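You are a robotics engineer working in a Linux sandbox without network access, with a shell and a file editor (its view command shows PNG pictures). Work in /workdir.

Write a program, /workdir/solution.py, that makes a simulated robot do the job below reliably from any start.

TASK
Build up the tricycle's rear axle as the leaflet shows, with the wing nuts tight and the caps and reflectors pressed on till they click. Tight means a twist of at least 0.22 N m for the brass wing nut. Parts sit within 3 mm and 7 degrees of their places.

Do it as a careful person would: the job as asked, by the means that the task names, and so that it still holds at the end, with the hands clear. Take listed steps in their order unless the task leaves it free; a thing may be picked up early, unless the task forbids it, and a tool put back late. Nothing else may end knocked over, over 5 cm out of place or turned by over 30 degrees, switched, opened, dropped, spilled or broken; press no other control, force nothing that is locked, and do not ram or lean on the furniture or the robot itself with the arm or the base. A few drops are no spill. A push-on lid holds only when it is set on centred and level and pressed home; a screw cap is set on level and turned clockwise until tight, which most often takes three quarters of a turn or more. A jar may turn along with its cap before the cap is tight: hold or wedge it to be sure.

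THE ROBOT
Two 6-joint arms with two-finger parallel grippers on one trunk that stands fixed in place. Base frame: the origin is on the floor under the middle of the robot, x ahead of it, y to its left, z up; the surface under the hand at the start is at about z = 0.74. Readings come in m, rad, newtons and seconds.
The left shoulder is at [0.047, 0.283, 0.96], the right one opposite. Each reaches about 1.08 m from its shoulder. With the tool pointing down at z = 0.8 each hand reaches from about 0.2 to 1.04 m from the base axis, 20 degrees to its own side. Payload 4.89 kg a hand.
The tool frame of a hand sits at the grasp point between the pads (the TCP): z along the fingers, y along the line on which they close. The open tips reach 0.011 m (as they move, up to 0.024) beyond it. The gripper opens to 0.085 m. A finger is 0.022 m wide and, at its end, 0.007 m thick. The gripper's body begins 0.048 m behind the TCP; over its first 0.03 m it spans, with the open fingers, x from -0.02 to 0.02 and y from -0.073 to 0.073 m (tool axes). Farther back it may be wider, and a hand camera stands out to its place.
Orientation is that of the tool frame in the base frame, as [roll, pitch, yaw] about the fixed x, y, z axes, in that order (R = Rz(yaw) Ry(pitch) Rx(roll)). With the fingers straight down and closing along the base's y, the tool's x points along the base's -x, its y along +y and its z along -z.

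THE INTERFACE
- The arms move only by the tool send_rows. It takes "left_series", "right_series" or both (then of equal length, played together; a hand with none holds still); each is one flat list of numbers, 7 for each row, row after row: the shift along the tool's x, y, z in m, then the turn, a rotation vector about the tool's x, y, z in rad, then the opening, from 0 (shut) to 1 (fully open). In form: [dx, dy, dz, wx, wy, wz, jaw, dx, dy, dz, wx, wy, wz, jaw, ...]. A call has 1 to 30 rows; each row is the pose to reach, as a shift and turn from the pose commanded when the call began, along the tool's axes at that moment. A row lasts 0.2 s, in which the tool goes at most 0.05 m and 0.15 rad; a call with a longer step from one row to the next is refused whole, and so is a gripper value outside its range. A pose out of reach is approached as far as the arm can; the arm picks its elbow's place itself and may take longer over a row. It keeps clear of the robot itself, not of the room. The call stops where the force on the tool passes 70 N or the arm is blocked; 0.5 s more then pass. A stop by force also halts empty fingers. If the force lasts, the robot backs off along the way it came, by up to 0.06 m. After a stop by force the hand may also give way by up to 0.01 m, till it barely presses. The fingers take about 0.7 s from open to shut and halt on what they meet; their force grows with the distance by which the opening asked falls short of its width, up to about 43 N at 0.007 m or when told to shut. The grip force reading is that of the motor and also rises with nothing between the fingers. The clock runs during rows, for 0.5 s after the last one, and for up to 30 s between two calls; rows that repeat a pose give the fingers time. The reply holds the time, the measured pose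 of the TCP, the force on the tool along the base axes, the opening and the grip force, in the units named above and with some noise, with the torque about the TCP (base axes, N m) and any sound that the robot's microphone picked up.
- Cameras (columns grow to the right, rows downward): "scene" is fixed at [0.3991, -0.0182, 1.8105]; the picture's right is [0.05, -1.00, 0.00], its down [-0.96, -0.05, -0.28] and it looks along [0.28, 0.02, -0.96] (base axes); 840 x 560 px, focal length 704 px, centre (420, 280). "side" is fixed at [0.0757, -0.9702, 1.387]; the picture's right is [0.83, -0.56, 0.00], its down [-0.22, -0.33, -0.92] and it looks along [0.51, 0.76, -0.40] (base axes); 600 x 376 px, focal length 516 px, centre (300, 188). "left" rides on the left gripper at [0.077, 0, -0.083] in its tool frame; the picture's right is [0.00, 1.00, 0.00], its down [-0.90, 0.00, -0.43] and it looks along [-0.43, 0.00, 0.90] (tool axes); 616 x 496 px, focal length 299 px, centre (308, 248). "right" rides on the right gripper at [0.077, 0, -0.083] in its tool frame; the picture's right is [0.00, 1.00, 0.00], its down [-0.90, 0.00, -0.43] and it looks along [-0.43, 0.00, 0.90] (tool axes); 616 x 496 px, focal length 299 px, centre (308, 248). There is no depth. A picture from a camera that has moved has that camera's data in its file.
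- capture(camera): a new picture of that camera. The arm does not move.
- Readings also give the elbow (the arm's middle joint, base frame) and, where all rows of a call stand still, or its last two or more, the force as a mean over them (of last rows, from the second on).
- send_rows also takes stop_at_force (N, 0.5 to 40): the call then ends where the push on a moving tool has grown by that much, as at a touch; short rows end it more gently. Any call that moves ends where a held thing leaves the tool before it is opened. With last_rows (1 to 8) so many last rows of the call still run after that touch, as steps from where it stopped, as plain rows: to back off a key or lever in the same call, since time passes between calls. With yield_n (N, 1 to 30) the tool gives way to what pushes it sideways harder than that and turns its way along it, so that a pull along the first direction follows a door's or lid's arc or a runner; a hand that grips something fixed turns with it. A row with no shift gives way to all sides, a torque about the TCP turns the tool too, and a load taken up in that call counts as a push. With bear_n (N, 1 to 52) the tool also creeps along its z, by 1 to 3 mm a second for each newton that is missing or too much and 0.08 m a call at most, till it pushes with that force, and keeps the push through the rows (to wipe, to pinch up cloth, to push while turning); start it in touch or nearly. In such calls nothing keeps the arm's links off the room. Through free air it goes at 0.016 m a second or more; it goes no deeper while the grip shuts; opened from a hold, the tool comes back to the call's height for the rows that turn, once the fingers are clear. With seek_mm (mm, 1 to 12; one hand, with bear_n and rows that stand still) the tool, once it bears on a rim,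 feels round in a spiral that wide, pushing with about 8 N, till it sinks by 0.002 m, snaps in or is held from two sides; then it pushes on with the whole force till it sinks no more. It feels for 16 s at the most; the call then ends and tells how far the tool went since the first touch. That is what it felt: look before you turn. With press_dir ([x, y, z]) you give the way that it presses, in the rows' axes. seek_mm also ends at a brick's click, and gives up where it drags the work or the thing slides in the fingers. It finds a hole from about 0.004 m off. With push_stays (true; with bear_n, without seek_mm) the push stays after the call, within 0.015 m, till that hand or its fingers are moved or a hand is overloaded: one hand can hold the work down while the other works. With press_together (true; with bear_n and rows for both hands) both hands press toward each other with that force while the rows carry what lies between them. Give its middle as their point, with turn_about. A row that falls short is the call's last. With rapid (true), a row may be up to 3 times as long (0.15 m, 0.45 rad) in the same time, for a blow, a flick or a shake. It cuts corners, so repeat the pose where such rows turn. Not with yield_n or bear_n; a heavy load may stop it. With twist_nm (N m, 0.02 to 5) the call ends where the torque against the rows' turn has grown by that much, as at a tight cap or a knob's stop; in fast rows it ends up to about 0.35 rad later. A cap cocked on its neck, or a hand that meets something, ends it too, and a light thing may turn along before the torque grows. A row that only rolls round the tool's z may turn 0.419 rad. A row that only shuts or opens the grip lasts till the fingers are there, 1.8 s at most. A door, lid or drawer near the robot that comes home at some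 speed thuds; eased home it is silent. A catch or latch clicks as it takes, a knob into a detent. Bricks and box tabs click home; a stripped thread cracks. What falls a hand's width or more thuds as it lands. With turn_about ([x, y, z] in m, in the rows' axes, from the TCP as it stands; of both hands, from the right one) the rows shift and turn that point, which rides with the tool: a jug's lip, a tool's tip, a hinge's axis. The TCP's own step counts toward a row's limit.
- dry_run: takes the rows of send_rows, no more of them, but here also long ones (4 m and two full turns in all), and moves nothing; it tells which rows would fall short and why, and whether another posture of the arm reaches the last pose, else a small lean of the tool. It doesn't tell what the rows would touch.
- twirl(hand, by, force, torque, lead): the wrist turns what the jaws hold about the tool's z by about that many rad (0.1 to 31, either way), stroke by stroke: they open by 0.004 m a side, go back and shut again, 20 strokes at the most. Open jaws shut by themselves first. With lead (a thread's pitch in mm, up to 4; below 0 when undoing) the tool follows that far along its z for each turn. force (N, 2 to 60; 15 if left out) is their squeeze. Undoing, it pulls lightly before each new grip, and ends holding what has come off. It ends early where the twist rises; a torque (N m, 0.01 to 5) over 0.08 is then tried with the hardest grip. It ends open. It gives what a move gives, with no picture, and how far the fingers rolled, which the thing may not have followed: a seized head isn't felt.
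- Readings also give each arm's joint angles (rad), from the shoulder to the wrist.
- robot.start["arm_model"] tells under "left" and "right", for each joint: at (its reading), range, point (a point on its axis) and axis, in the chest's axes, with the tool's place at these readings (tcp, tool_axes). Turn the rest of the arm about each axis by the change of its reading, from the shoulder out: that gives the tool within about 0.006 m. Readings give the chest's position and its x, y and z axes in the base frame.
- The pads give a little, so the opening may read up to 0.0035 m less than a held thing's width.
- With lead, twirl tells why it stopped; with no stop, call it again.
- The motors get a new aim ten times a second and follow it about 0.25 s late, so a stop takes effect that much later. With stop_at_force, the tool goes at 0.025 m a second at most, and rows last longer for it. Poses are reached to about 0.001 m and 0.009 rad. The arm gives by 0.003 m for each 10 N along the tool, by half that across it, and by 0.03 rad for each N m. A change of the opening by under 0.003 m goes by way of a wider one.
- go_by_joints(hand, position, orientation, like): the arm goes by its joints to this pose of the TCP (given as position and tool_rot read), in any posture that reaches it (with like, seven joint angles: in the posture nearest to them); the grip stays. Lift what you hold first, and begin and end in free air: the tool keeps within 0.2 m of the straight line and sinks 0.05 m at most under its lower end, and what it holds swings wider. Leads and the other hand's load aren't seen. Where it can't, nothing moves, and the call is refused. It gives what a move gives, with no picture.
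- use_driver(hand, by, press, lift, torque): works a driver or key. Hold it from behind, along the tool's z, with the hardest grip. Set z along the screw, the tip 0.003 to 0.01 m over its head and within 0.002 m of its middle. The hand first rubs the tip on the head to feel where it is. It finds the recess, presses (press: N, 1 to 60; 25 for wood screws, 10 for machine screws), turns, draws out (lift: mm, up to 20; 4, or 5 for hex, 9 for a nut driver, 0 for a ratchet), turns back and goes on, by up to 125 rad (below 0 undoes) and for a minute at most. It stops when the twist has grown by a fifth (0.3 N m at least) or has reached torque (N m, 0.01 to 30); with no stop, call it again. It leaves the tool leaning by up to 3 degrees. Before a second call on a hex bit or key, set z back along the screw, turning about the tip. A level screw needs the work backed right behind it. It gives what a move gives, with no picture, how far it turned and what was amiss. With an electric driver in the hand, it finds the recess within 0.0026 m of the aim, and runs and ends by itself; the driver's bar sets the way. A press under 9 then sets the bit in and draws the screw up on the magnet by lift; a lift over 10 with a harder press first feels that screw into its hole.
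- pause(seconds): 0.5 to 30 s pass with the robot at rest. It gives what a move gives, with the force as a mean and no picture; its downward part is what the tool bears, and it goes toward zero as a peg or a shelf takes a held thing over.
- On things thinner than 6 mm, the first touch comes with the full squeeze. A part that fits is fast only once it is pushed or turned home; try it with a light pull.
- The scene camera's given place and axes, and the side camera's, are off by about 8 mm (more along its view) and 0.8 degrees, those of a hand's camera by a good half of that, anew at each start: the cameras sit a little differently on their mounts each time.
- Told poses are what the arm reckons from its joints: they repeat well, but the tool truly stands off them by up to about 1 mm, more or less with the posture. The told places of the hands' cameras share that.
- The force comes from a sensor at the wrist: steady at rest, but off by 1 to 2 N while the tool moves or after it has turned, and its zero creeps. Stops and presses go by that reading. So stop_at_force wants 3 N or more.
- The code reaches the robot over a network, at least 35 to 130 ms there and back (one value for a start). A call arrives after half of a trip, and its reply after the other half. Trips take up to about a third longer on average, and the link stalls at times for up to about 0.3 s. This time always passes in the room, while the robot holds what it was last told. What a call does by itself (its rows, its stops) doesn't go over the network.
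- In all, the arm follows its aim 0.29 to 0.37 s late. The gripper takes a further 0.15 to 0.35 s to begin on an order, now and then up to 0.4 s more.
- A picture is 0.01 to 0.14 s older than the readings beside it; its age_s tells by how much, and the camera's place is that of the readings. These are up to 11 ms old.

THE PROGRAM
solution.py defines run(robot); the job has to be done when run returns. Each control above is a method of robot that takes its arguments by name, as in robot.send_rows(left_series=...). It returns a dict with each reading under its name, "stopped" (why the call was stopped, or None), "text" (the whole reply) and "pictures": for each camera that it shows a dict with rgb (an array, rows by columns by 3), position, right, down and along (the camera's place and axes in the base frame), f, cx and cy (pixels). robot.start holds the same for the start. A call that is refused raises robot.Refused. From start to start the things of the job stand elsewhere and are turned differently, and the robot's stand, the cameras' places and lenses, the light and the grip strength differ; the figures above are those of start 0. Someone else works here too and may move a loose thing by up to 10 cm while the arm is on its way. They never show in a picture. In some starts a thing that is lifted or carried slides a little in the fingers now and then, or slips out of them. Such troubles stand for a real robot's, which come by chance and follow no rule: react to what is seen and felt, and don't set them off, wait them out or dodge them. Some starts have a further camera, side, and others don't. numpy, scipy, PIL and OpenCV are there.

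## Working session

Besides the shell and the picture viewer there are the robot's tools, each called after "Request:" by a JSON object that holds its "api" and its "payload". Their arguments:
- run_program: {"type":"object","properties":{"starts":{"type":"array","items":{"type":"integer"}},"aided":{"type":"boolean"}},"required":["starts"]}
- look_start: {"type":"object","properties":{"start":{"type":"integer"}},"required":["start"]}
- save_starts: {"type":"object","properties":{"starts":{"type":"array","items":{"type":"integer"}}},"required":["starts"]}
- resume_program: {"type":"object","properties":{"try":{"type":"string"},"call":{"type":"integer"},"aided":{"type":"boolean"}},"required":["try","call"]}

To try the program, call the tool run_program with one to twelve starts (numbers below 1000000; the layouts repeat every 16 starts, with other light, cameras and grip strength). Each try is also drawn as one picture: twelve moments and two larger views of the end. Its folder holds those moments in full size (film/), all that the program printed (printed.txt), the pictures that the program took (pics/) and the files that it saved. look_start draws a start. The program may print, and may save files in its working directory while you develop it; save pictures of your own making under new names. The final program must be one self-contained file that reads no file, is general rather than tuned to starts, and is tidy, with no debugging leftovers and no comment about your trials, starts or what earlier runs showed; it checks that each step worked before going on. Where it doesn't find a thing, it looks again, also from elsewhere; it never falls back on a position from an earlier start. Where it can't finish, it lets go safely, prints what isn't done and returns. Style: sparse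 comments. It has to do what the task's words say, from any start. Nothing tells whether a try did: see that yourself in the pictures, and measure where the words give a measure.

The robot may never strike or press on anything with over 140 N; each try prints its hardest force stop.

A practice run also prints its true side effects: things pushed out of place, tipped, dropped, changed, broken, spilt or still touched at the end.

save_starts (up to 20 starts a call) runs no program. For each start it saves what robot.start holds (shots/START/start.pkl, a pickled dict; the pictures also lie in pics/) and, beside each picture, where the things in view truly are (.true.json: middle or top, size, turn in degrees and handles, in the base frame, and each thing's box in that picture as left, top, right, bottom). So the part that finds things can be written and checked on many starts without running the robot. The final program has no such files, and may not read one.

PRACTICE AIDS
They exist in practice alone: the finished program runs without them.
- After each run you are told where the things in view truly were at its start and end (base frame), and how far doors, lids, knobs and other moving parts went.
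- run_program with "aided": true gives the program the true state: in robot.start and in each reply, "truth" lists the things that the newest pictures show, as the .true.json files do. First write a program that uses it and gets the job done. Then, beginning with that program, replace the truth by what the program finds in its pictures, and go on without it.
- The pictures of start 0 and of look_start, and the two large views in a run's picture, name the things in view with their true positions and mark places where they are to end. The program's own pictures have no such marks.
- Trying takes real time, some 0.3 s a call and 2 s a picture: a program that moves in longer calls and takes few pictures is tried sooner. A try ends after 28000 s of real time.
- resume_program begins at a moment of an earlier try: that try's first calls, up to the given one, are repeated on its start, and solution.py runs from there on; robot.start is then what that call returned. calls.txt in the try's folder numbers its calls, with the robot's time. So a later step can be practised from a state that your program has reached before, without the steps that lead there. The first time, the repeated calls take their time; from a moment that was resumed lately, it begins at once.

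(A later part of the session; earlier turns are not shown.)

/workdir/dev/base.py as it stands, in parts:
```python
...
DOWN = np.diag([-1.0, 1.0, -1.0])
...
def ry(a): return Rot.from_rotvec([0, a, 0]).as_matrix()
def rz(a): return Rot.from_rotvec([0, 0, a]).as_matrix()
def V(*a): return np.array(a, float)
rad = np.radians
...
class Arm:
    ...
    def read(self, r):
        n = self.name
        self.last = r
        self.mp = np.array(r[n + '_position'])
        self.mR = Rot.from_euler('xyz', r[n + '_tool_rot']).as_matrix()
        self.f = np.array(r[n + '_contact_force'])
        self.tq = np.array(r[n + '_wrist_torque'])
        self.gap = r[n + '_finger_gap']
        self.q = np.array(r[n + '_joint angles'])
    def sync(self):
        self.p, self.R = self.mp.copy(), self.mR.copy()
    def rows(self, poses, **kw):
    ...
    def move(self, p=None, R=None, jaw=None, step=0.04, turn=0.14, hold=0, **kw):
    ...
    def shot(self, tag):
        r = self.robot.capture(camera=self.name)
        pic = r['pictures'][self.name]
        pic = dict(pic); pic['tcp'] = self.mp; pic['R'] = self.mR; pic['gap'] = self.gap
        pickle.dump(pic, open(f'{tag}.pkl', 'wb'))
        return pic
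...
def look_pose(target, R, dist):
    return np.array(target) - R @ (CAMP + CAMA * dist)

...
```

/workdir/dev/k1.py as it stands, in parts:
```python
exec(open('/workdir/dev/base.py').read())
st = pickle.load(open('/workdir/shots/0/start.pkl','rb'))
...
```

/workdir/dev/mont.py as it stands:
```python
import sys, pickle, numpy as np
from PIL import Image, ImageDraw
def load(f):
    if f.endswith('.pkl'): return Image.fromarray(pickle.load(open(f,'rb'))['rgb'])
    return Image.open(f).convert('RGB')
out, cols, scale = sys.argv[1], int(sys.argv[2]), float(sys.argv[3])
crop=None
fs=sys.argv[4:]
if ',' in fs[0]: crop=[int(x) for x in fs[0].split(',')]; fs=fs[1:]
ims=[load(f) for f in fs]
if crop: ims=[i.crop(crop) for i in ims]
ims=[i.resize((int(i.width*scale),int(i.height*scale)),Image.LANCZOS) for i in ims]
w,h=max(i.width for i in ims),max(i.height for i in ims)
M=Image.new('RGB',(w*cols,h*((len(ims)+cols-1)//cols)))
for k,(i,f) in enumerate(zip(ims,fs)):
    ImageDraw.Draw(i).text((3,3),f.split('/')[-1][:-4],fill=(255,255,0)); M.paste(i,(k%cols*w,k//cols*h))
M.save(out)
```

Request:
{"api": "run_program", "payload": {"starts": [0], "aided": true}}

```text
start 0: the program ran to its end; ended at 134 s after 91 calls; force stops 0; side effects: none; picture: runs/003_start0/film.png
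truly, at the start (base frame, m): axle spacer middle [0.643, 0.08, 0.757], turned 0.0 degrees; axle washer middle [0.643, 0.13, 0.763], turned 0.0 degrees; axle washer middle [0.643, 0.17, 0.763], turned 0.0 degrees; repainted wheel middle [0.85, 0.39, 0.82], turned 0.0 degrees; linch pin middle [0.7, -0.235, 0.772], turned -90.0 degrees; axle spacer middle [0.643, 0.0, 0.757], turned 0.0 degrees; axle washer middle [0.643, -0.05, 0.763], turned 0.0 degrees; axle washer middle [0.643, -0.09, 0.763], turned 0.0 degrees; repainted wheel middle [0.85, -0.31, 0.82], turned 0.0 degrees; linch pin middle [0.7, -0.335, 0.772], turned -90.0 degrees; rubber tread middle [0.66, 0.365, 0.764], turned -90.0 degrees; axle cap middle [0.643, 0.219, 0.762], turned 0.0 degrees; tail reflector middle [0.642, -0.23, 0.761], turned -90.0 degrees; brass wing nut middle [0.821, -0.148, 0.751], turned 147.0 degrees; axle cap middle [0.643, -0.14, 0.762], turned 0.0 degrees; tail reflector middle [0.642, -0.34, 0.761], turned -90.0 degrees
truly, at the end (base frame, m): axle spacer middle [0.643, 0.08, 0.757], turned 0.0 degrees; axle washer middle [0.643, 0.13, 0.763], turned 0.0 degrees; axle washer middle [0.643, 0.17, 0.763], turned 0.0 degrees; repainted wheel middle [0.85, 0.39, 0.82], turned 0.0 degrees; linch pin middle [0.7, -0.235, 0.772], turned -90.0 degrees; axle spacer middle [0.643, 0.0, 0.757], turned 0.0 degrees; axle washer middle [0.643, -0.05, 0.763], turned 0.0 degrees; axle washer middle [0.643, -0.09, 0.763], turned 0.0 degrees; repainted wheel middle [0.85, -0.31, 0.82], turned 0.0 degrees; linch pin middle [0.7, -0.335, 0.772], turned -90.0 degrees; rubber tread middle [0.66, 0.365, 0.764], turned -90.0 degrees; axle cap middle [0.643, 0.219, 0.762], turned 0.0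 degrees; tail reflector middle [0.642, -0.23, 0.761], turned -90.0 degrees; brass wing nut middle [0.821, -0.148, 0.751], turned 147.0 degrees; axle cap middle [0.643, -0.14, 0.762], turned 0.0 degrees; tail reflector middle [0.642, -0.34, 0.761], turned -90.0 degrees
rack_a [ 0.6287 -0.07    0.8292] [-0.0001  0.0002 -0.0005] [0.386 0.569 0.    1.796 2.608 1.667 0.374]
rack_b [ 0.6765 -0.07    0.8222] [0.0001 0.0002 0.0001] [0.284 0.897 0.    1.045 1.52  1.452 0.258]
rack_c [ 0.6329 -0.1076  0.8277] [-0.0001  0.0003 -0.0007] [ 0.194  0.527  0.     1.899  2.662  1.311 -0.824]
rack_d [ 0.6361 -0.0709  0.8277] [-0.0006 -0.0003 -0.0006] [0.469 0.675 0.    1.534 2.168 1.922 1.695]
pins_a [ 0.6426 -0.285   0.8447] [ 0.0003  0.0002 -0.0009] [0.002 0.41  0.    2.08  2.838 1.569 0.002]
pins_b [ 0.6652 -0.258   0.8447] [ 0.0002 -0.0002 -0.0003] [0.18  0.553 0.    1.709 2.257 1.92  1.574]
pins_c [ 0.6724 -0.2428  0.8392] [ 0.0003 -0.0004 -0.    ] [0.11  0.641 0.    1.478 1.878 1.676 2.744]
pins_d [ 0.7035 -0.285   0.8422] [-0.0003 -0.0001 -0.0003] [0.002 0.773 0.    1.222 1.562 1.573 0.005]
wheel_a [ 0.8395 -0.2506  0.9436] [ 0.0005 -0.      0.    ] [0.098 0.799 0.    0.967 1.78  1.742 1.491]
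wheel_b [ 0.7514 -0.31    0.945 ] [ 0.0001 -0.0001 -0.0005] [-0.04   0.431  0.     1.698  2.478  1.559 -0.038]
wheel_c [ 0.8395 -0.3694  0.9436] [-0.0002  0.0001 -0.0002] [-0.162  0.719  0.     1.105  1.831  1.395 -1.557]
axle_a [ 0.7418 -0.07    0.9045] [-0.0001  0.0001 -0.0005] [0.353 0.625 0.    1.6   2.721 1.742 0.305]
axle_b [ 0.7758 -0.109   0.9084] [ 0.0002  0.0001 -0.0002] [ 0.117  0.658  0.     1.417  2.285  1.187 -1.063]
axle_c [ 0.7955 -0.07    0.9186] [-0.0001 -0.0001 -0.0003] [0.279 0.852 0.    0.925 1.777 1.571 0.276]
body_a [0.6996 0.04   0.895 ] [-0.0003 -0.0004 -0.0004] [0.557 0.714 0.    1.581 2.916 1.916 0.443]
body_b [0.7912 0.04   0.9477] [-0.0003  0.0002 -0.0002] [0.407 1.018 0.    0.536 1.553 1.573 0.407]
nut_a [0.6077 0.025  0.8025] [ 0.0001 -0.0003 -0.0004] [0.492 0.719 0.    1.496 2.213 1.573 0.49 ]
nut_b [0.5767 0.0468 0.8052] [ 0.0002  0.0001 -0.0004] [0.742 0.792 0.    1.478 2.241 2.185 1.627]
nut_c [0.5732 0.0067 0.8052] [ 0.0004 -0.0005 -0.0003] [ 0.435  0.646  0.     2.039  3.276  1.421 -0.216]
tread_a [0.6036 0.365  0.8402] [-0.0005  0.0005  0.0004] [-0.19   0.367  0.     2.34   3.22   1.478 -0.161]
tread_b [0.6935 0.365  0.8322] [0.0001 0.0007 0.0001] [-0.108  0.738  0.     1.309  1.616  1.62  -0.098]
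tread_c [0.6528 0.2891 0.8384] [-0.0001  0.0003  0.0003] [0.166 0.539 0.    1.78  2.323 2.009 1.564]
```

```bash
cd /workdir/runs/003_start0 && M="python3 /workdir/dev/mont.py"; $M /workdir/v/a.png 2 1.5 0,60,616,400 rack_?.pkl; $M /workdir/v/b.png 2 1.5 0,60,616,400 pins_?.pkl;  $M /workdir/v/c.png 2 1.5 0,60,616,400 wheel_?.pkl body_a.pkl; $M /workdir/v/d.png 2 1.5 0,60,616,400 axle_?.pkl body_b.pkl
```

```text
(no output)
```

View /workdir/v/a.png

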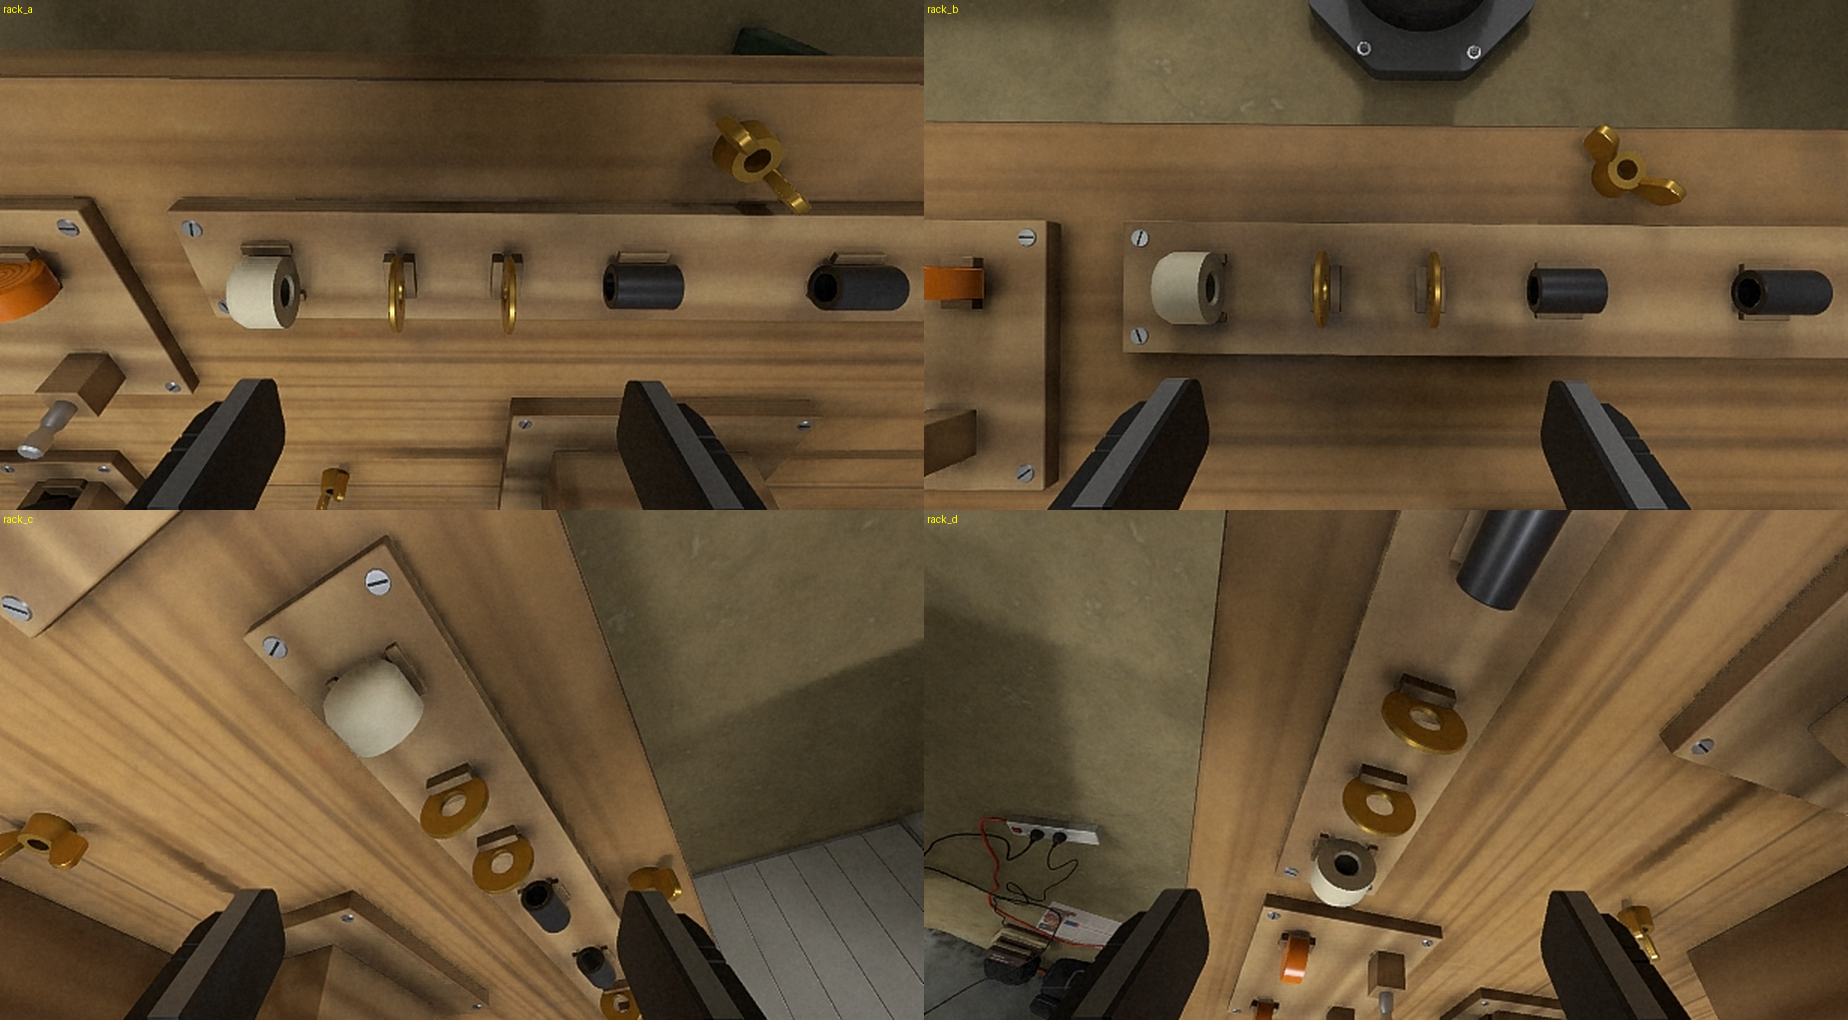

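View /workdir/v/b.png

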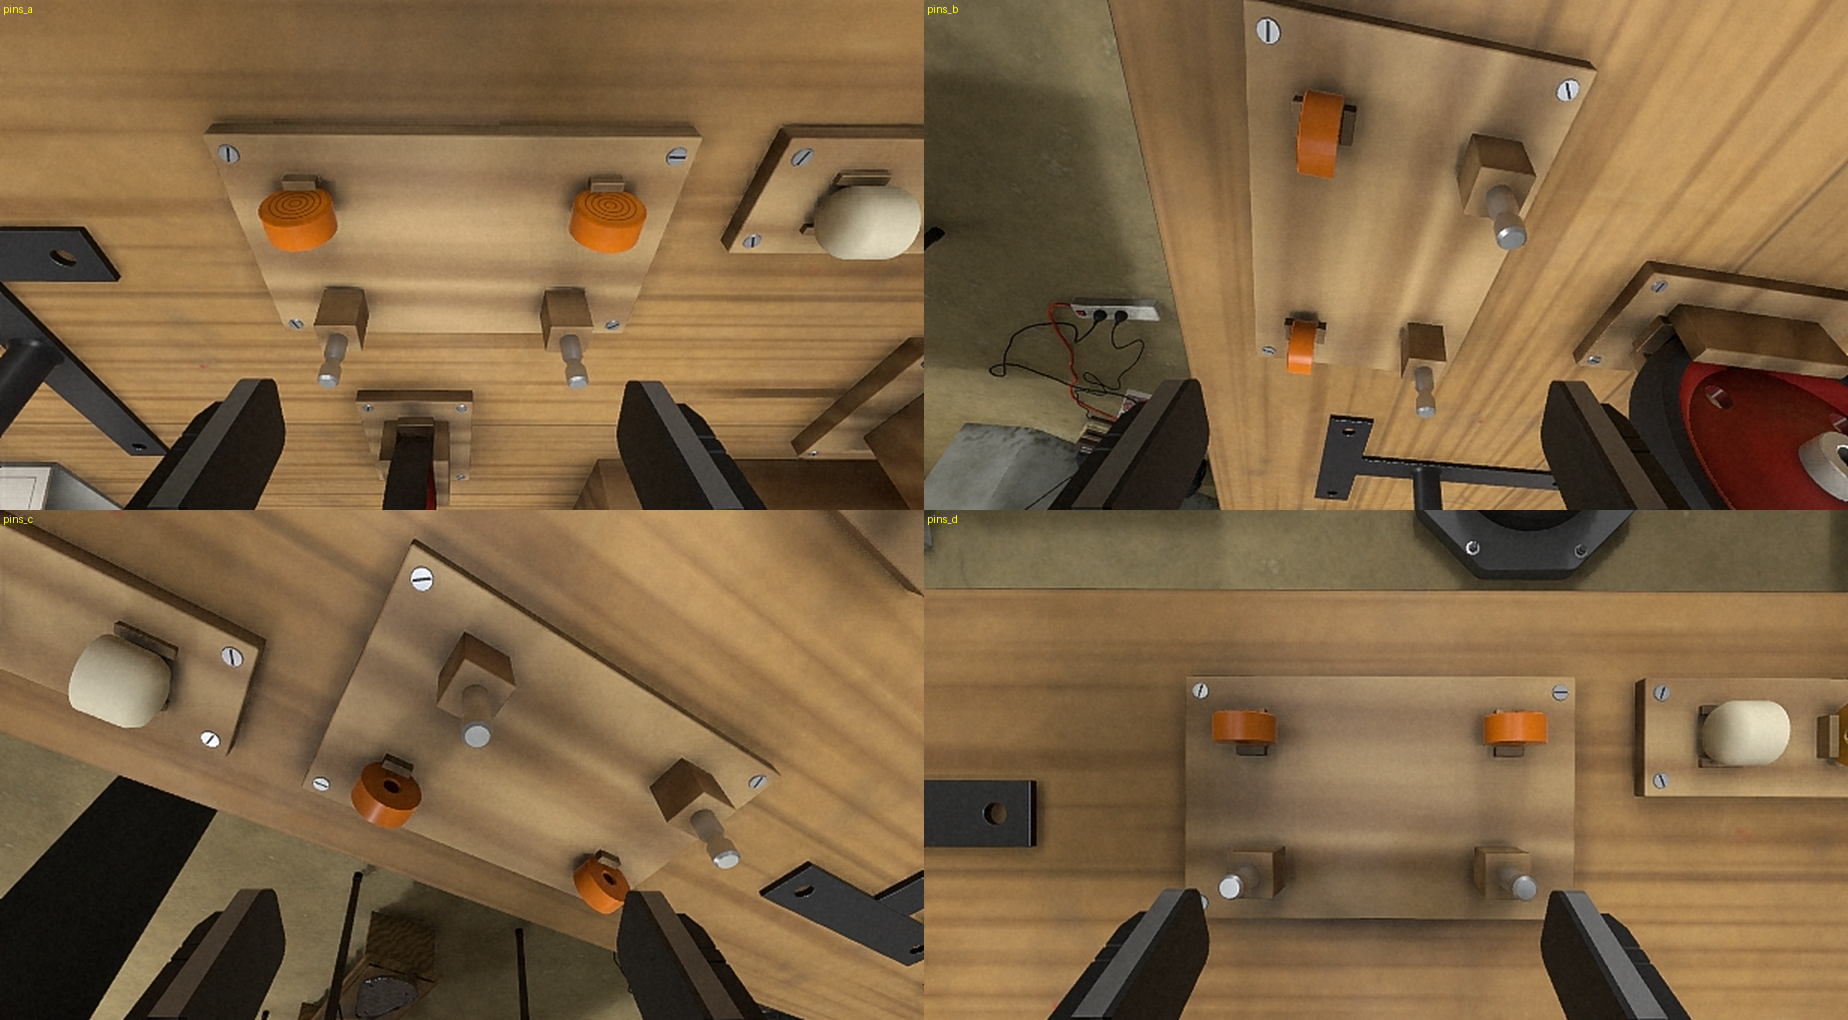

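View /workdir/v/c.png

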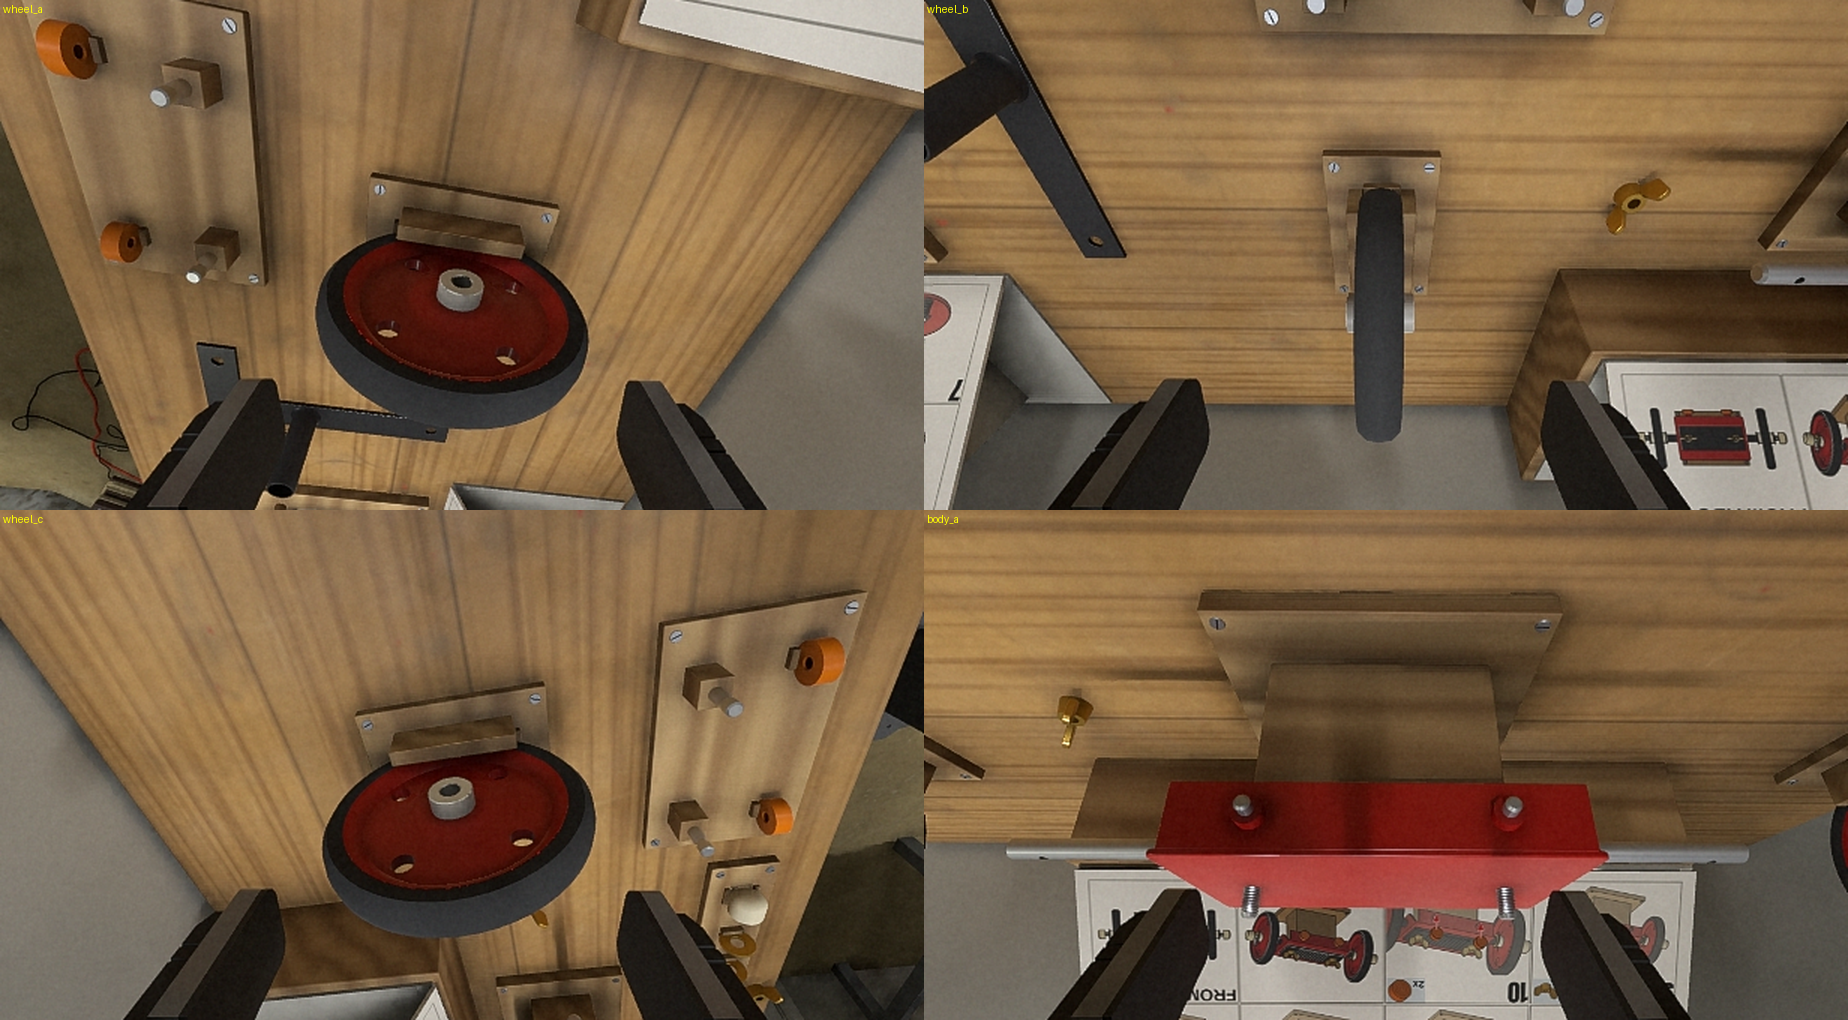

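View /workdir/v/d.png

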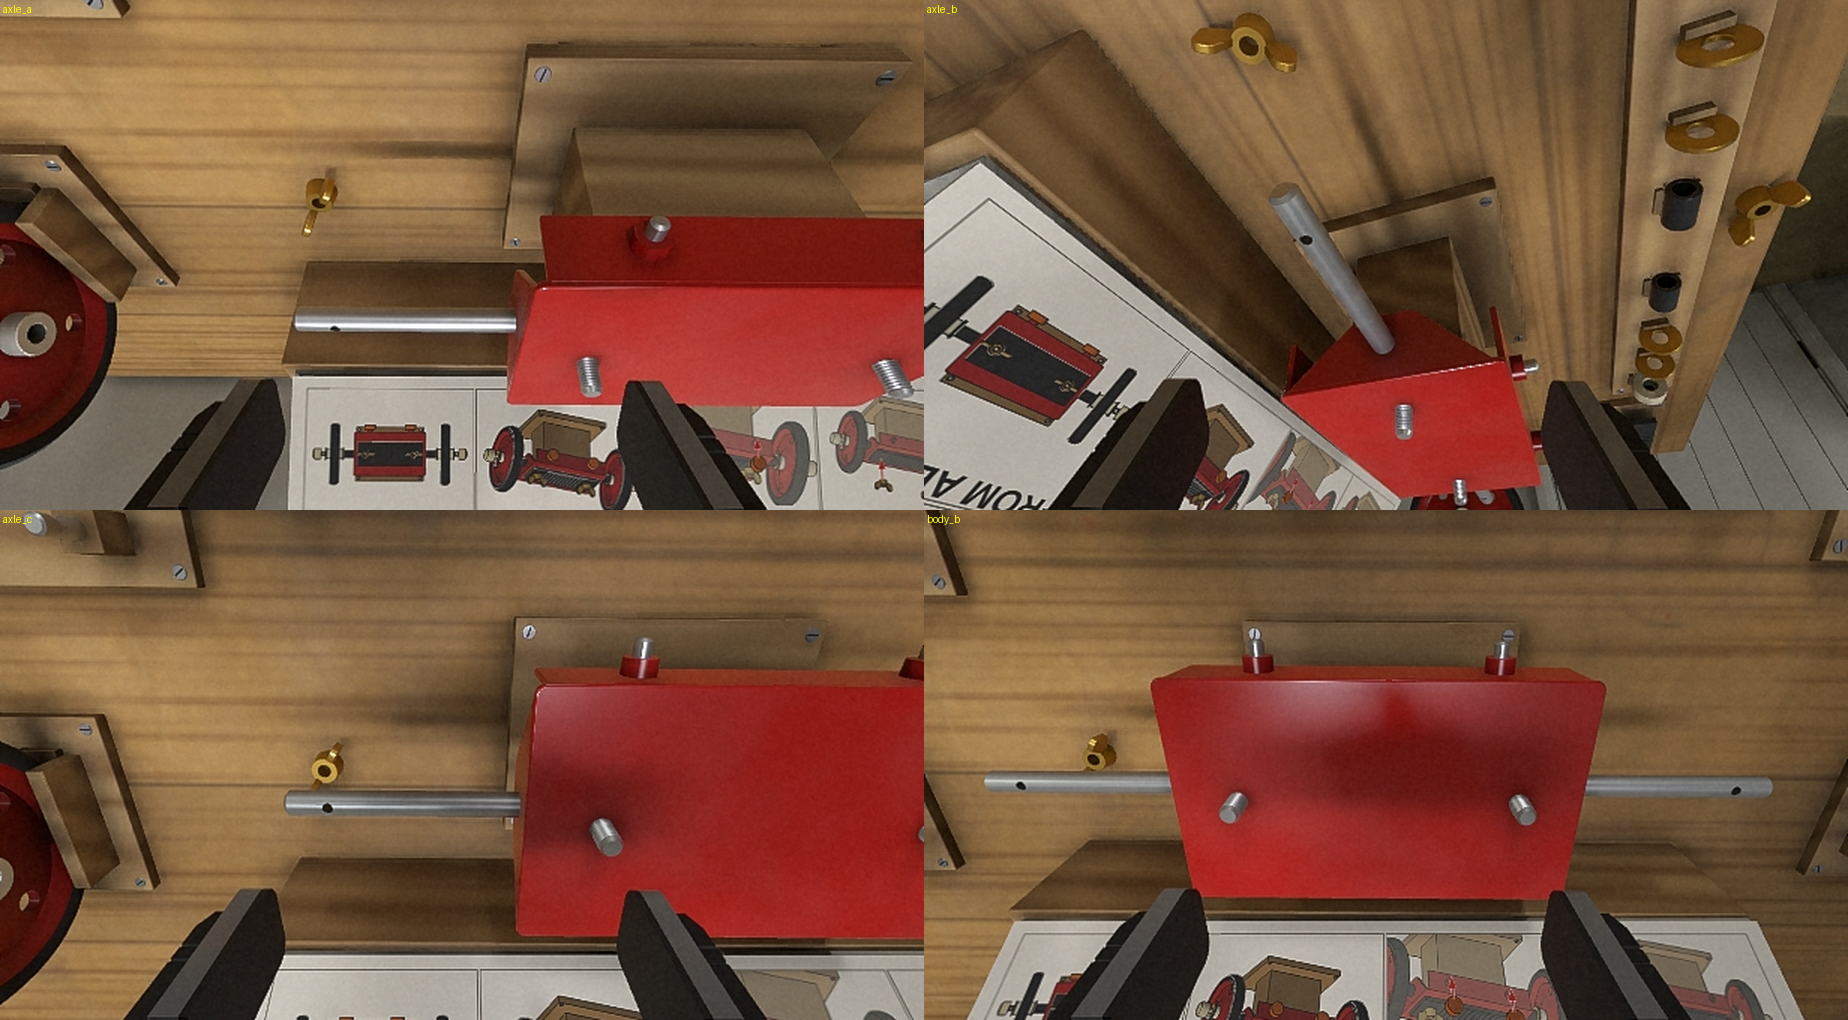

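```bash
cd /workdir/runs/003_start0 && M="python3 /workdir/dev/mont.py"; $M /workdir/v/a.png 3 4 238,190,378,310 nut_?.pkl; $M /workdir/v/b.png 3 1 0,100,616,400 tread_?.pkl
```

```text
(no output)
```

View /workdir/v/a.png

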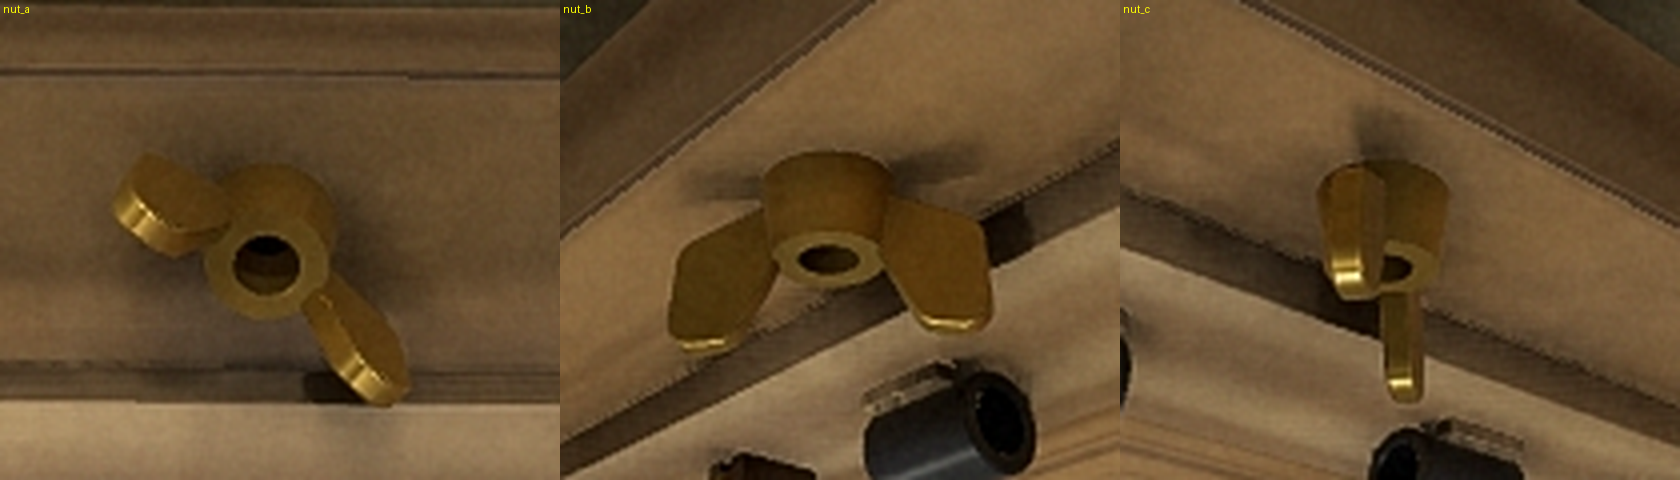

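View /workdir/v/b.png

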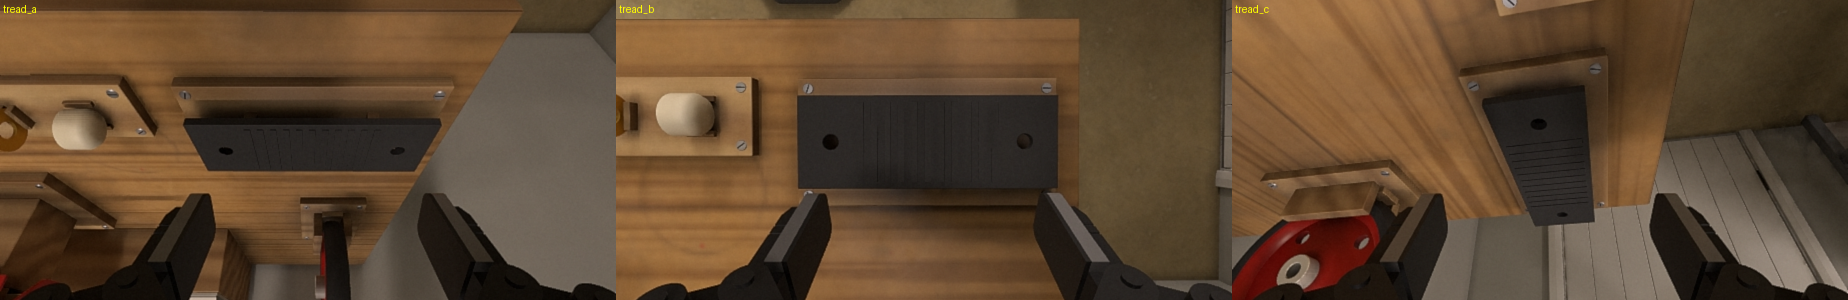

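```bash
cd /workdir && cat > dev/ba.py <<'EOF'
exec(open('/workdir/dev/base.py').read())
import cv2, glob
from scipy import ndimage as ndi
from scipy.optimize import least_squares
def camR(p): 
    return Rot.from_matrix(np.array([p['right'],p['down'],p['along']]).T).as_matrix()
def proj(p,X,he=np.zeros(8)):
    R=camR(p); o=p['position']+R@he[:3]; R=R@Rot.from_rotvec(he[3:6]).as_matrix()
    c=(np.atleast_2d(X)-o)@R
    n=c[:,:2]/c[:,2:]
    n=n*(1+he[6]+he[7]*(n**2).sum(1,keepdims=True))
    return n*p['f']+[p['cx']-0.5,p['cy']-0.5], c[:,2]
def ray(p,uv,he=np.zeros(8)):
    R=camR(p); o=p['position']+R@he[:3]; R=R@Rot.from_rotvec(he[3:6]).as_matrix()
    n0=(np.array(uv)-[p['cx']-0.5,p['cy']-0.5])/p['f']; n=n0
    for _ in range(5): n=n0/(1+he[6]+he[7]*(n**2).sum())
    d=R@np.r_[n,1]; return o,d/np.linalg.norm(d)
def onz(p,uv,z,he=np.zeros(8)):
    o,d=ray(p,uv,he); return o+d*(z-o[2])/d[2]
def tri(rs):
    A=sum(np.eye(3)-np.outer(d,d) for o,d in rs); b=sum((np.eye(3)-np.outer(d,d))@o for o,d in rs); x=np.linalg.solve(A,b)
    return x,[round(1e3*np.linalg.norm(np.cross(x-o,d)),2) for o,d in rs]
def blobs(p):
    im=cv2.GaussianBlur(p['rgb'].astype(np.float32),(0,0),0.6)
    g=(im[...,2]+2)/(im[...,0]+2)
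    lab,n=ndi.label(g>0.8)
    out=[]
    for i,s in enumerate(ndi.find_objects(lab)):
        m=lab==i+1
        a=m.sum()
        if a<12 or a>500: continue
        m=ndi.binary_fill_holes(m)
        ring=ndi.binary_dilation(m,iterations=4)&~ndi.binary_dilation(m,iterations=2)
        k=np.median(g[ring])
        if g[ring].max()>0.75 or g[ring].min()<0.35: continue
        w=np.clip((g-k-0.1)/(0.95-k-0.1),0,1)*ndi.binary_dilation(m,iterations=2)
        c=ndi.center_of_mass(w)[::-1]
        if min(c)<10 or c[0]>606: continue
        out.append(c)
    return out
if __name__=='__main__':
    P={f.split('/')[-1][:-4]:pickle.load(open(f,'rb')) for f in sorted(glob.glob('/workdir/runs/003_start0/*.pkl')) if 'tread' not in f}
    pts=[];obs=[]
    for k,p in P.items():
        for c in blobs(p):
            X=onz(p,c,0.749)
            if np.linalg.norm(X-p['position'])>0.4: continue
            for j,Y in enumerate(pts):
                if np.linalg.norm(X-np.mean(Y,0))<0.016: Y.append(X); break
            else: pts.append([X]); j=len(pts)-1
            obs.append((k,j,np.array(c)))
    keep=[j for j,Y in enumerate(pts) if len(Y)>=3]
    obs=[(k,keep.index(j),c) for k,j,c in obs if j in keep]
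    X0=np.array([np.mean(pts[j],0) for j in keep])
    for nh in (6,8):
        def res(v):
            he=np.r_[v[:nh],np.zeros(8-nh)]; X=v[nh:].reshape(-1,3)
            return np.concatenate([proj(P[k],X[j],he)[0][0]-c for k,j,c in obs])
        s=least_squares(res,np.r_[np.zeros(nh),X0.ravel()],loss='cauchy',f_scale=0.7,x_scale=1e-3)
        print(s.x[:nh], np.median(np.abs(s.fun)))
        for j,X in enumerate(s.x[nh:].reshape(-1,3)):
            print(X-V(.8,.04,.74),[round(np.linalg.norm(s.fun[2*i:2*i+2]),1).item() for i,o in enumerate(obs) if o[1]==j])
        np.save(f'/workdir/dev/he{nh}.npy',np.r_[s.x[:nh],np.zeros(8-nh)])
    p=P['rack_a']; print(p['R'].T@(p['position']-p['tcp']), p['R'].T@camR(p))
    p=P['pins_c']; print(p['R'].T@(p['position']-p['tcp']), p['R'].T@camR(p))
EOF
python3 dev/ba.py
```

```text
[ 0.0023 -0.0019  0.0053  0.0067  0.0027 -0.0064] 0.17746194004448768
[-0.0837 -0.2472  0.0095] [0.4, 0.1, 0.3, 0.4, 0.4, 25.4, 0.4, 0.2, 0.1, 0.6, 0.7, 17.9, 0.2, 0.7]
[-0.0579 -0.0733  0.0125] [0.4, 0.8, 0.2, 0.1, 0.1, 0.4, 0.5]
[-0.0578  0.0729  0.0123] [0.2, 0.3, 0.4, 0.2, 0.2]
[-0.0026 -0.3212  0.0093] [0.7, 0.1, 0.3, 0.3, 0.3, 0.1, 0.4, 0.5, 0.2]
[-0.1376 -0.2032  0.0097] [0.2, 0.5, 0.1, 0.2, 0.2, 0.1, 0.1]
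[ 0.103  -0.3211  0.0097] [0.1, 0.2, 0.1]
[-0.1756 -0.403   0.0098] [0.3, 0.2, 0.2, 0.3]
[-0.1756 -0.2472  0.0096] [0.4, 0.5, 0.4, 0.2, 0.6, 0.2, 0.4, 1.0]
[-0.1756 -0.2031  0.0097] [0.4, 0.5, 0.2, 0.2, 0.1, 0.2, 0.4]
[-0.0837 -0.403   0.0096] [0.1, 0.5, 22.9, 2.2, 0.6, 0.1, 0.1]
[-0.0027 -0.3791  0.0094] [0.0, 0.5, 0.2, 0.2, 0.4]
[ 0.0023 -0.0018  0.0053  0.0071  0.0025 -0.0064 -0.0009  0.0014] 0.1794132611290138
[-0.0837 -0.2472  0.0096] [0.3, 0.2, 0.3, 0.4, 0.5, 25.4, 0.4, 0.3, 0.1, 0.6, 0.7, 17.9, 0.2, 0.6]
[-0.058  -0.0733  0.0126] [0.4, 0.7, 0.2, 0.2, 0.1, 0.4, 0.5]
[-0.0578  0.0729  0.0122] [0.3, 0.3, 0.4, 0.2, 0.2]
[-0.0027 -0.3212  0.0094] [0.6, 0.1, 0.3, 0.3, 0.2, 0.2, 0.5, 0.4, 0.1]
[-0.1376 -0.2032  0.0097] [0.2, 0.7, 0.1, 0.2, 0.2, 0.1, 0.2]
[ 0.103  -0.3211  0.0096] [0.1, 0.2, 0.1]
[-0.1756 -0.403   0.0098] [0.3, 0.1, 0.2, 0.2]
[-0.1756 -0.2471  0.0097] [0.4, 0.5, 0.3, 0.2, 0.6, 0.2, 0.4, 0.8]
[-0.1756 -0.2032  0.0097] [0.4, 0.5, 0.2, 0.2, 0.2, 0.1, 0.4]
[-0.0837 -0.4031  0.0096] [0.1, 0.6, 22.9, 2.2, 0.6, 0.1, 0.1]
[-0.0027 -0.3791  0.0094] [0.1, 0.4, 0.2, 0.1, 0.3]
[ 0.0759 -0.0003 -0.0829] [[ 0.0005 -0.9033 -0.4291]
 [ 1.     -0.0002  0.0016]
 [-0.0015 -0.4291  0.9033]]
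[ 0.0774  0.0005 -0.0834] [[ 0.001  -0.9021 -0.4315]
 [ 1.      0.0017 -0.0011]
 [ 0.0017 -0.4315  0.9021]]
```

```bash
cd /workdir && cat > dev/m1.py <<'EOF'
import sys; sys.path.insert(0,'/workdir/dev')
from ba import *
he=np.load('/workdir/dev/he6.npy')
P={f.split('/')[-1][:-4]:pickle.load(open(f,'rb')) for f in sorted(glob.glob('/workdir/runs/003_start0/*.pkl'))}
O=V(.8003,.04,.7405)
def T(name,*obs):
    rs=[ray(P[k],((u%924+0.5)/1.5-0.5,(v%510+0.5)/1.5-0.5+60),he) for k,u,v in obs]
    x,e=tri(rs); print(name,x-O,[float(a) for a in e])
T('tip',('axle_a',297,321),('axle_b',1285,196),('axle_c',288,802),('body_b',987,783))
T('hole',('axle_a',336,329),('axle_b',1306,240),('axle_c',327,807),('body_b',1021,786))
T('studR',('axle_a',591,392),('axle_b',1404,434),('axle_c',612,845),('body_b',1229,814))
T('studL',('axle_a',902,393),('body_b',1527,816))
T('pegR',('axle_a',659,224),('axle_b',1536,368),('axle_c',646,641),('body_a',1242,803))
T('deck corner',('axle_a',537,284),('axle_c',534,686),('body_b',1150,680),('body_a',1147,853))
T('deck back corner',('axle_a',506,404),('axle_c',515,936),('body_b',1196,898))
T('apron corner',('axle_a',540,216),('axle_c',537,669),('body_a',1170,783))
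T('block top corner',('axle_a',282,368),('axle_c',262,936),('body_b',1008,917))
T('block foot corner',('axle_a',305,262),('axle_c',301,858),('body_b',1088,842),('axle_b',1080,31))
T('leaf corner',('axle_a',293,377),('axle_b',982,162),('body_b',1098,920))
T('stand corner',('axle_a',527,58),('axle_c',514,619),('body_a',1198,610))
T('column corner',('axle_a',575,129),('body_a',1270,664))
T('pin top',('pins_a',577,381),('pins_b',1512,238),('pins_c',477,735),('pins_d',1524,887))
T('pin top2',('pins_a',328,380),('pins_b',1426,411),('pins_c',727,859),('pins_d',1230,887))
T('post corner',('pins_a',593,316),('pins_d',1531,852),('pins_c',515,683))
T('post corner',('pins_a',546,316),('pins_d',1486,852),('pins_c',474,718))
T('plate corner',('pins_a',701,137),('pins_d',1574,677),('pins_c',304,785))
T('plate corner2',('pins_b',1596,71),('pins_d',1574,918),('pins_c',414,545))
T('rack corner',('rack_a',168,212),('rack_b',1124,222),('rack_c',386,543))
T('rack corner2',('rack_b',1124,352),('rack_c',245,635))
T('wheel wall',('wheel_a',398,238),('wheel_c',514,748))
T('wheel plate',('wheel_a',370,179),('wheel_b',1441,156))
T('hub in',('wheel_a',460,282),('axle_a',36,333))
print('table edge',onz(P['rack_b'],(308,125/1.5+60),0.7405,he)-O)
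p=P['tread_b']
for c in blobs(p): print(onz(p,c,0.749)-O)
print(onz(p,(830-616,242),0.767)-O,onz(p,(1024-616,241),0.767)-O)
EOF
python3 dev/m1.py
```

```text
tip [-0.0037 -0.1736  0.1019] [0.45, 0.28, 0.29, 0.92]
hole [-0.0029 -0.1576  0.1046] [0.04, 0.19, 0.51, 0.4]
studR [-0.0031 -0.0583  0.1305] [0.63, 0.42, 0.36, 0.52]
studL [-0.0028  0.0579  0.1301] [0.19, 0.19]
pegR [-0.0639 -0.048   0.1027] [1.06, 1.29, 0.19, 0.76]
deck corner [-0.0514 -0.0847  0.1159] [0.3, 0.64, 0.17, 0.91]
deck back corner [ 0.0486 -0.085   0.1163] [0.27, 0.34, 0.26]
apron corner [-0.0522 -0.0807  0.0885] [0.49, 0.52, 0.08]
block top corner [ 0.0865 -0.2108  0.0812] [2.17, 4.18, 3.35]
block foot corner [ 0.0885 -0.2147  0.0015] [1.44, 0.89, 0.73, 0.76]
leaf corner [ 0.1162 -0.2006  0.0641] [19.31, 0.28, 19.12]
stand corner [-0.0635 -0.0804  0.0095] [0.08, 0.44, 0.51]
column corner [-0.0328 -0.0547  0.0138] [0.48, 0.48]
pin top [-0.0999 -0.2754  0.0515] [0.07, 0.46, 0.18, 0.51]
pin top2 [-0.0997 -0.3753  0.0514] [0.3, 0.14, 0.3, 0.31]
post corner [-0.1024 -0.2715  0.0253] [8.54, 9.21, 17.35]
post corner [-0.1087 -0.2829  0.0243] [2.43, 0.56, 2.01]
plate corner [-0.1823 -0.241   0.0079] [0.35, 0.5, 0.72]
plate corner2 [-0.0774 -0.2407  0.0081] [0.1, 0.63, 0.7]
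rack corner [-0.1824 -0.2095  0.008 ] [0.46, 0.47, 0.78]
rack corner2 [-0.1312 -0.21    0.0066] [0.38, 0.38]
wheel wall [ 0.0126 -0.3499  0.015 ] [0.72, 0.72]
wheel plate [-0.0099 -0.3152  0.0087] [0.98, 0.98]
hub in [ 0.0495 -0.332   0.0791] [0.31, 0.31]
table edge [-0.2238 -0.1074  0.    ]
[-0.1786  0.21    0.0085]
[-0.1776  0.2528  0.0085]
[-0.178   0.4047  0.0085]
[-0.0122  0.325   0.0085]
[-0.1433  0.2723  0.0265] [-0.1438  0.3844  0.0265]
```

```bash
cd /workdir
cat > dev/e3.py <<'EOF'
def run(robot):
    L, A = Arm(robot, 'left'), Arm(robot, 'right')
    def rep(tag):
        print(tag, A.last['t'], (A.mp - A.p) * 1e3, Rot.from_matrix(A.mR @ A.R.T).as_rotvec() * 1e3, A.f, A.tq, A.gap, A.last['right_grasp_force'])
    def wait(n=3):
        for i in range(n):
            A.read(robot.pause(seconds=0.5)); rep('  wait')
    A.move(V(0.74, -0.16, 0.9), DOWN, 0.0); rep('move'); wait(5)
    for jaw in (0, 0.35, 0.7):
        A.move(V(0.715, -0.13, 0.775), DOWN, jaw); rep('move'); wait(2)
        p0 = A.p.copy()
        r = A.move(V(0.715, -0.13, 0.745), step=0.001 if jaw else 0.005, stop_at_force=4); rep('touch'); print(A.mp)
        if jaw == 0: print(r['text'])
        wait(2)
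        A.move(A.p + V(0, 0, 0.01)); rep('back'); wait(2); A.sync()
    A.move(V(0.715, -0.13, 0.767), DOWN, 0); wait(1)
    r = A.rows([(A.p, A.R, 0)] * 10, bear_n=10); rep('bear'); print(A.mp); print(r['text'])
    wait(2)
    A.move(A.p + V(0, 0, 0.01)); rep('back'); wait(2); A.sync()
    r = robot.dry_run(right_series=[-0.4, 0, 0, 0, 0, 0, 1]); print(r['text'][:600])
    A.move(V(0.6, -0.1, 1.05))
    # gripper portraits
    L.move(V(0.6, 0.3, 1.1))
    RL = rz(rad(-90)) @ ry(rad(-65)) @ DOWN
    L.move(look_pose(V(0.6, -0.1, 1.13), RL, 0.4), RL, hold=3)
    for i, (yaw, jaw) in enumerate([(0, 0), (90, 0), (90, 0.35), (90, 1)]):
        A.move(None, rz(rad(yaw)) @ DOWN, jaw, hold=7)
        L.shot(f'grip{i}'); print(A.mp, A.q)
EOF
cat dev/base.py dev/e3.py > solution.py
```

```text
(no output)
```

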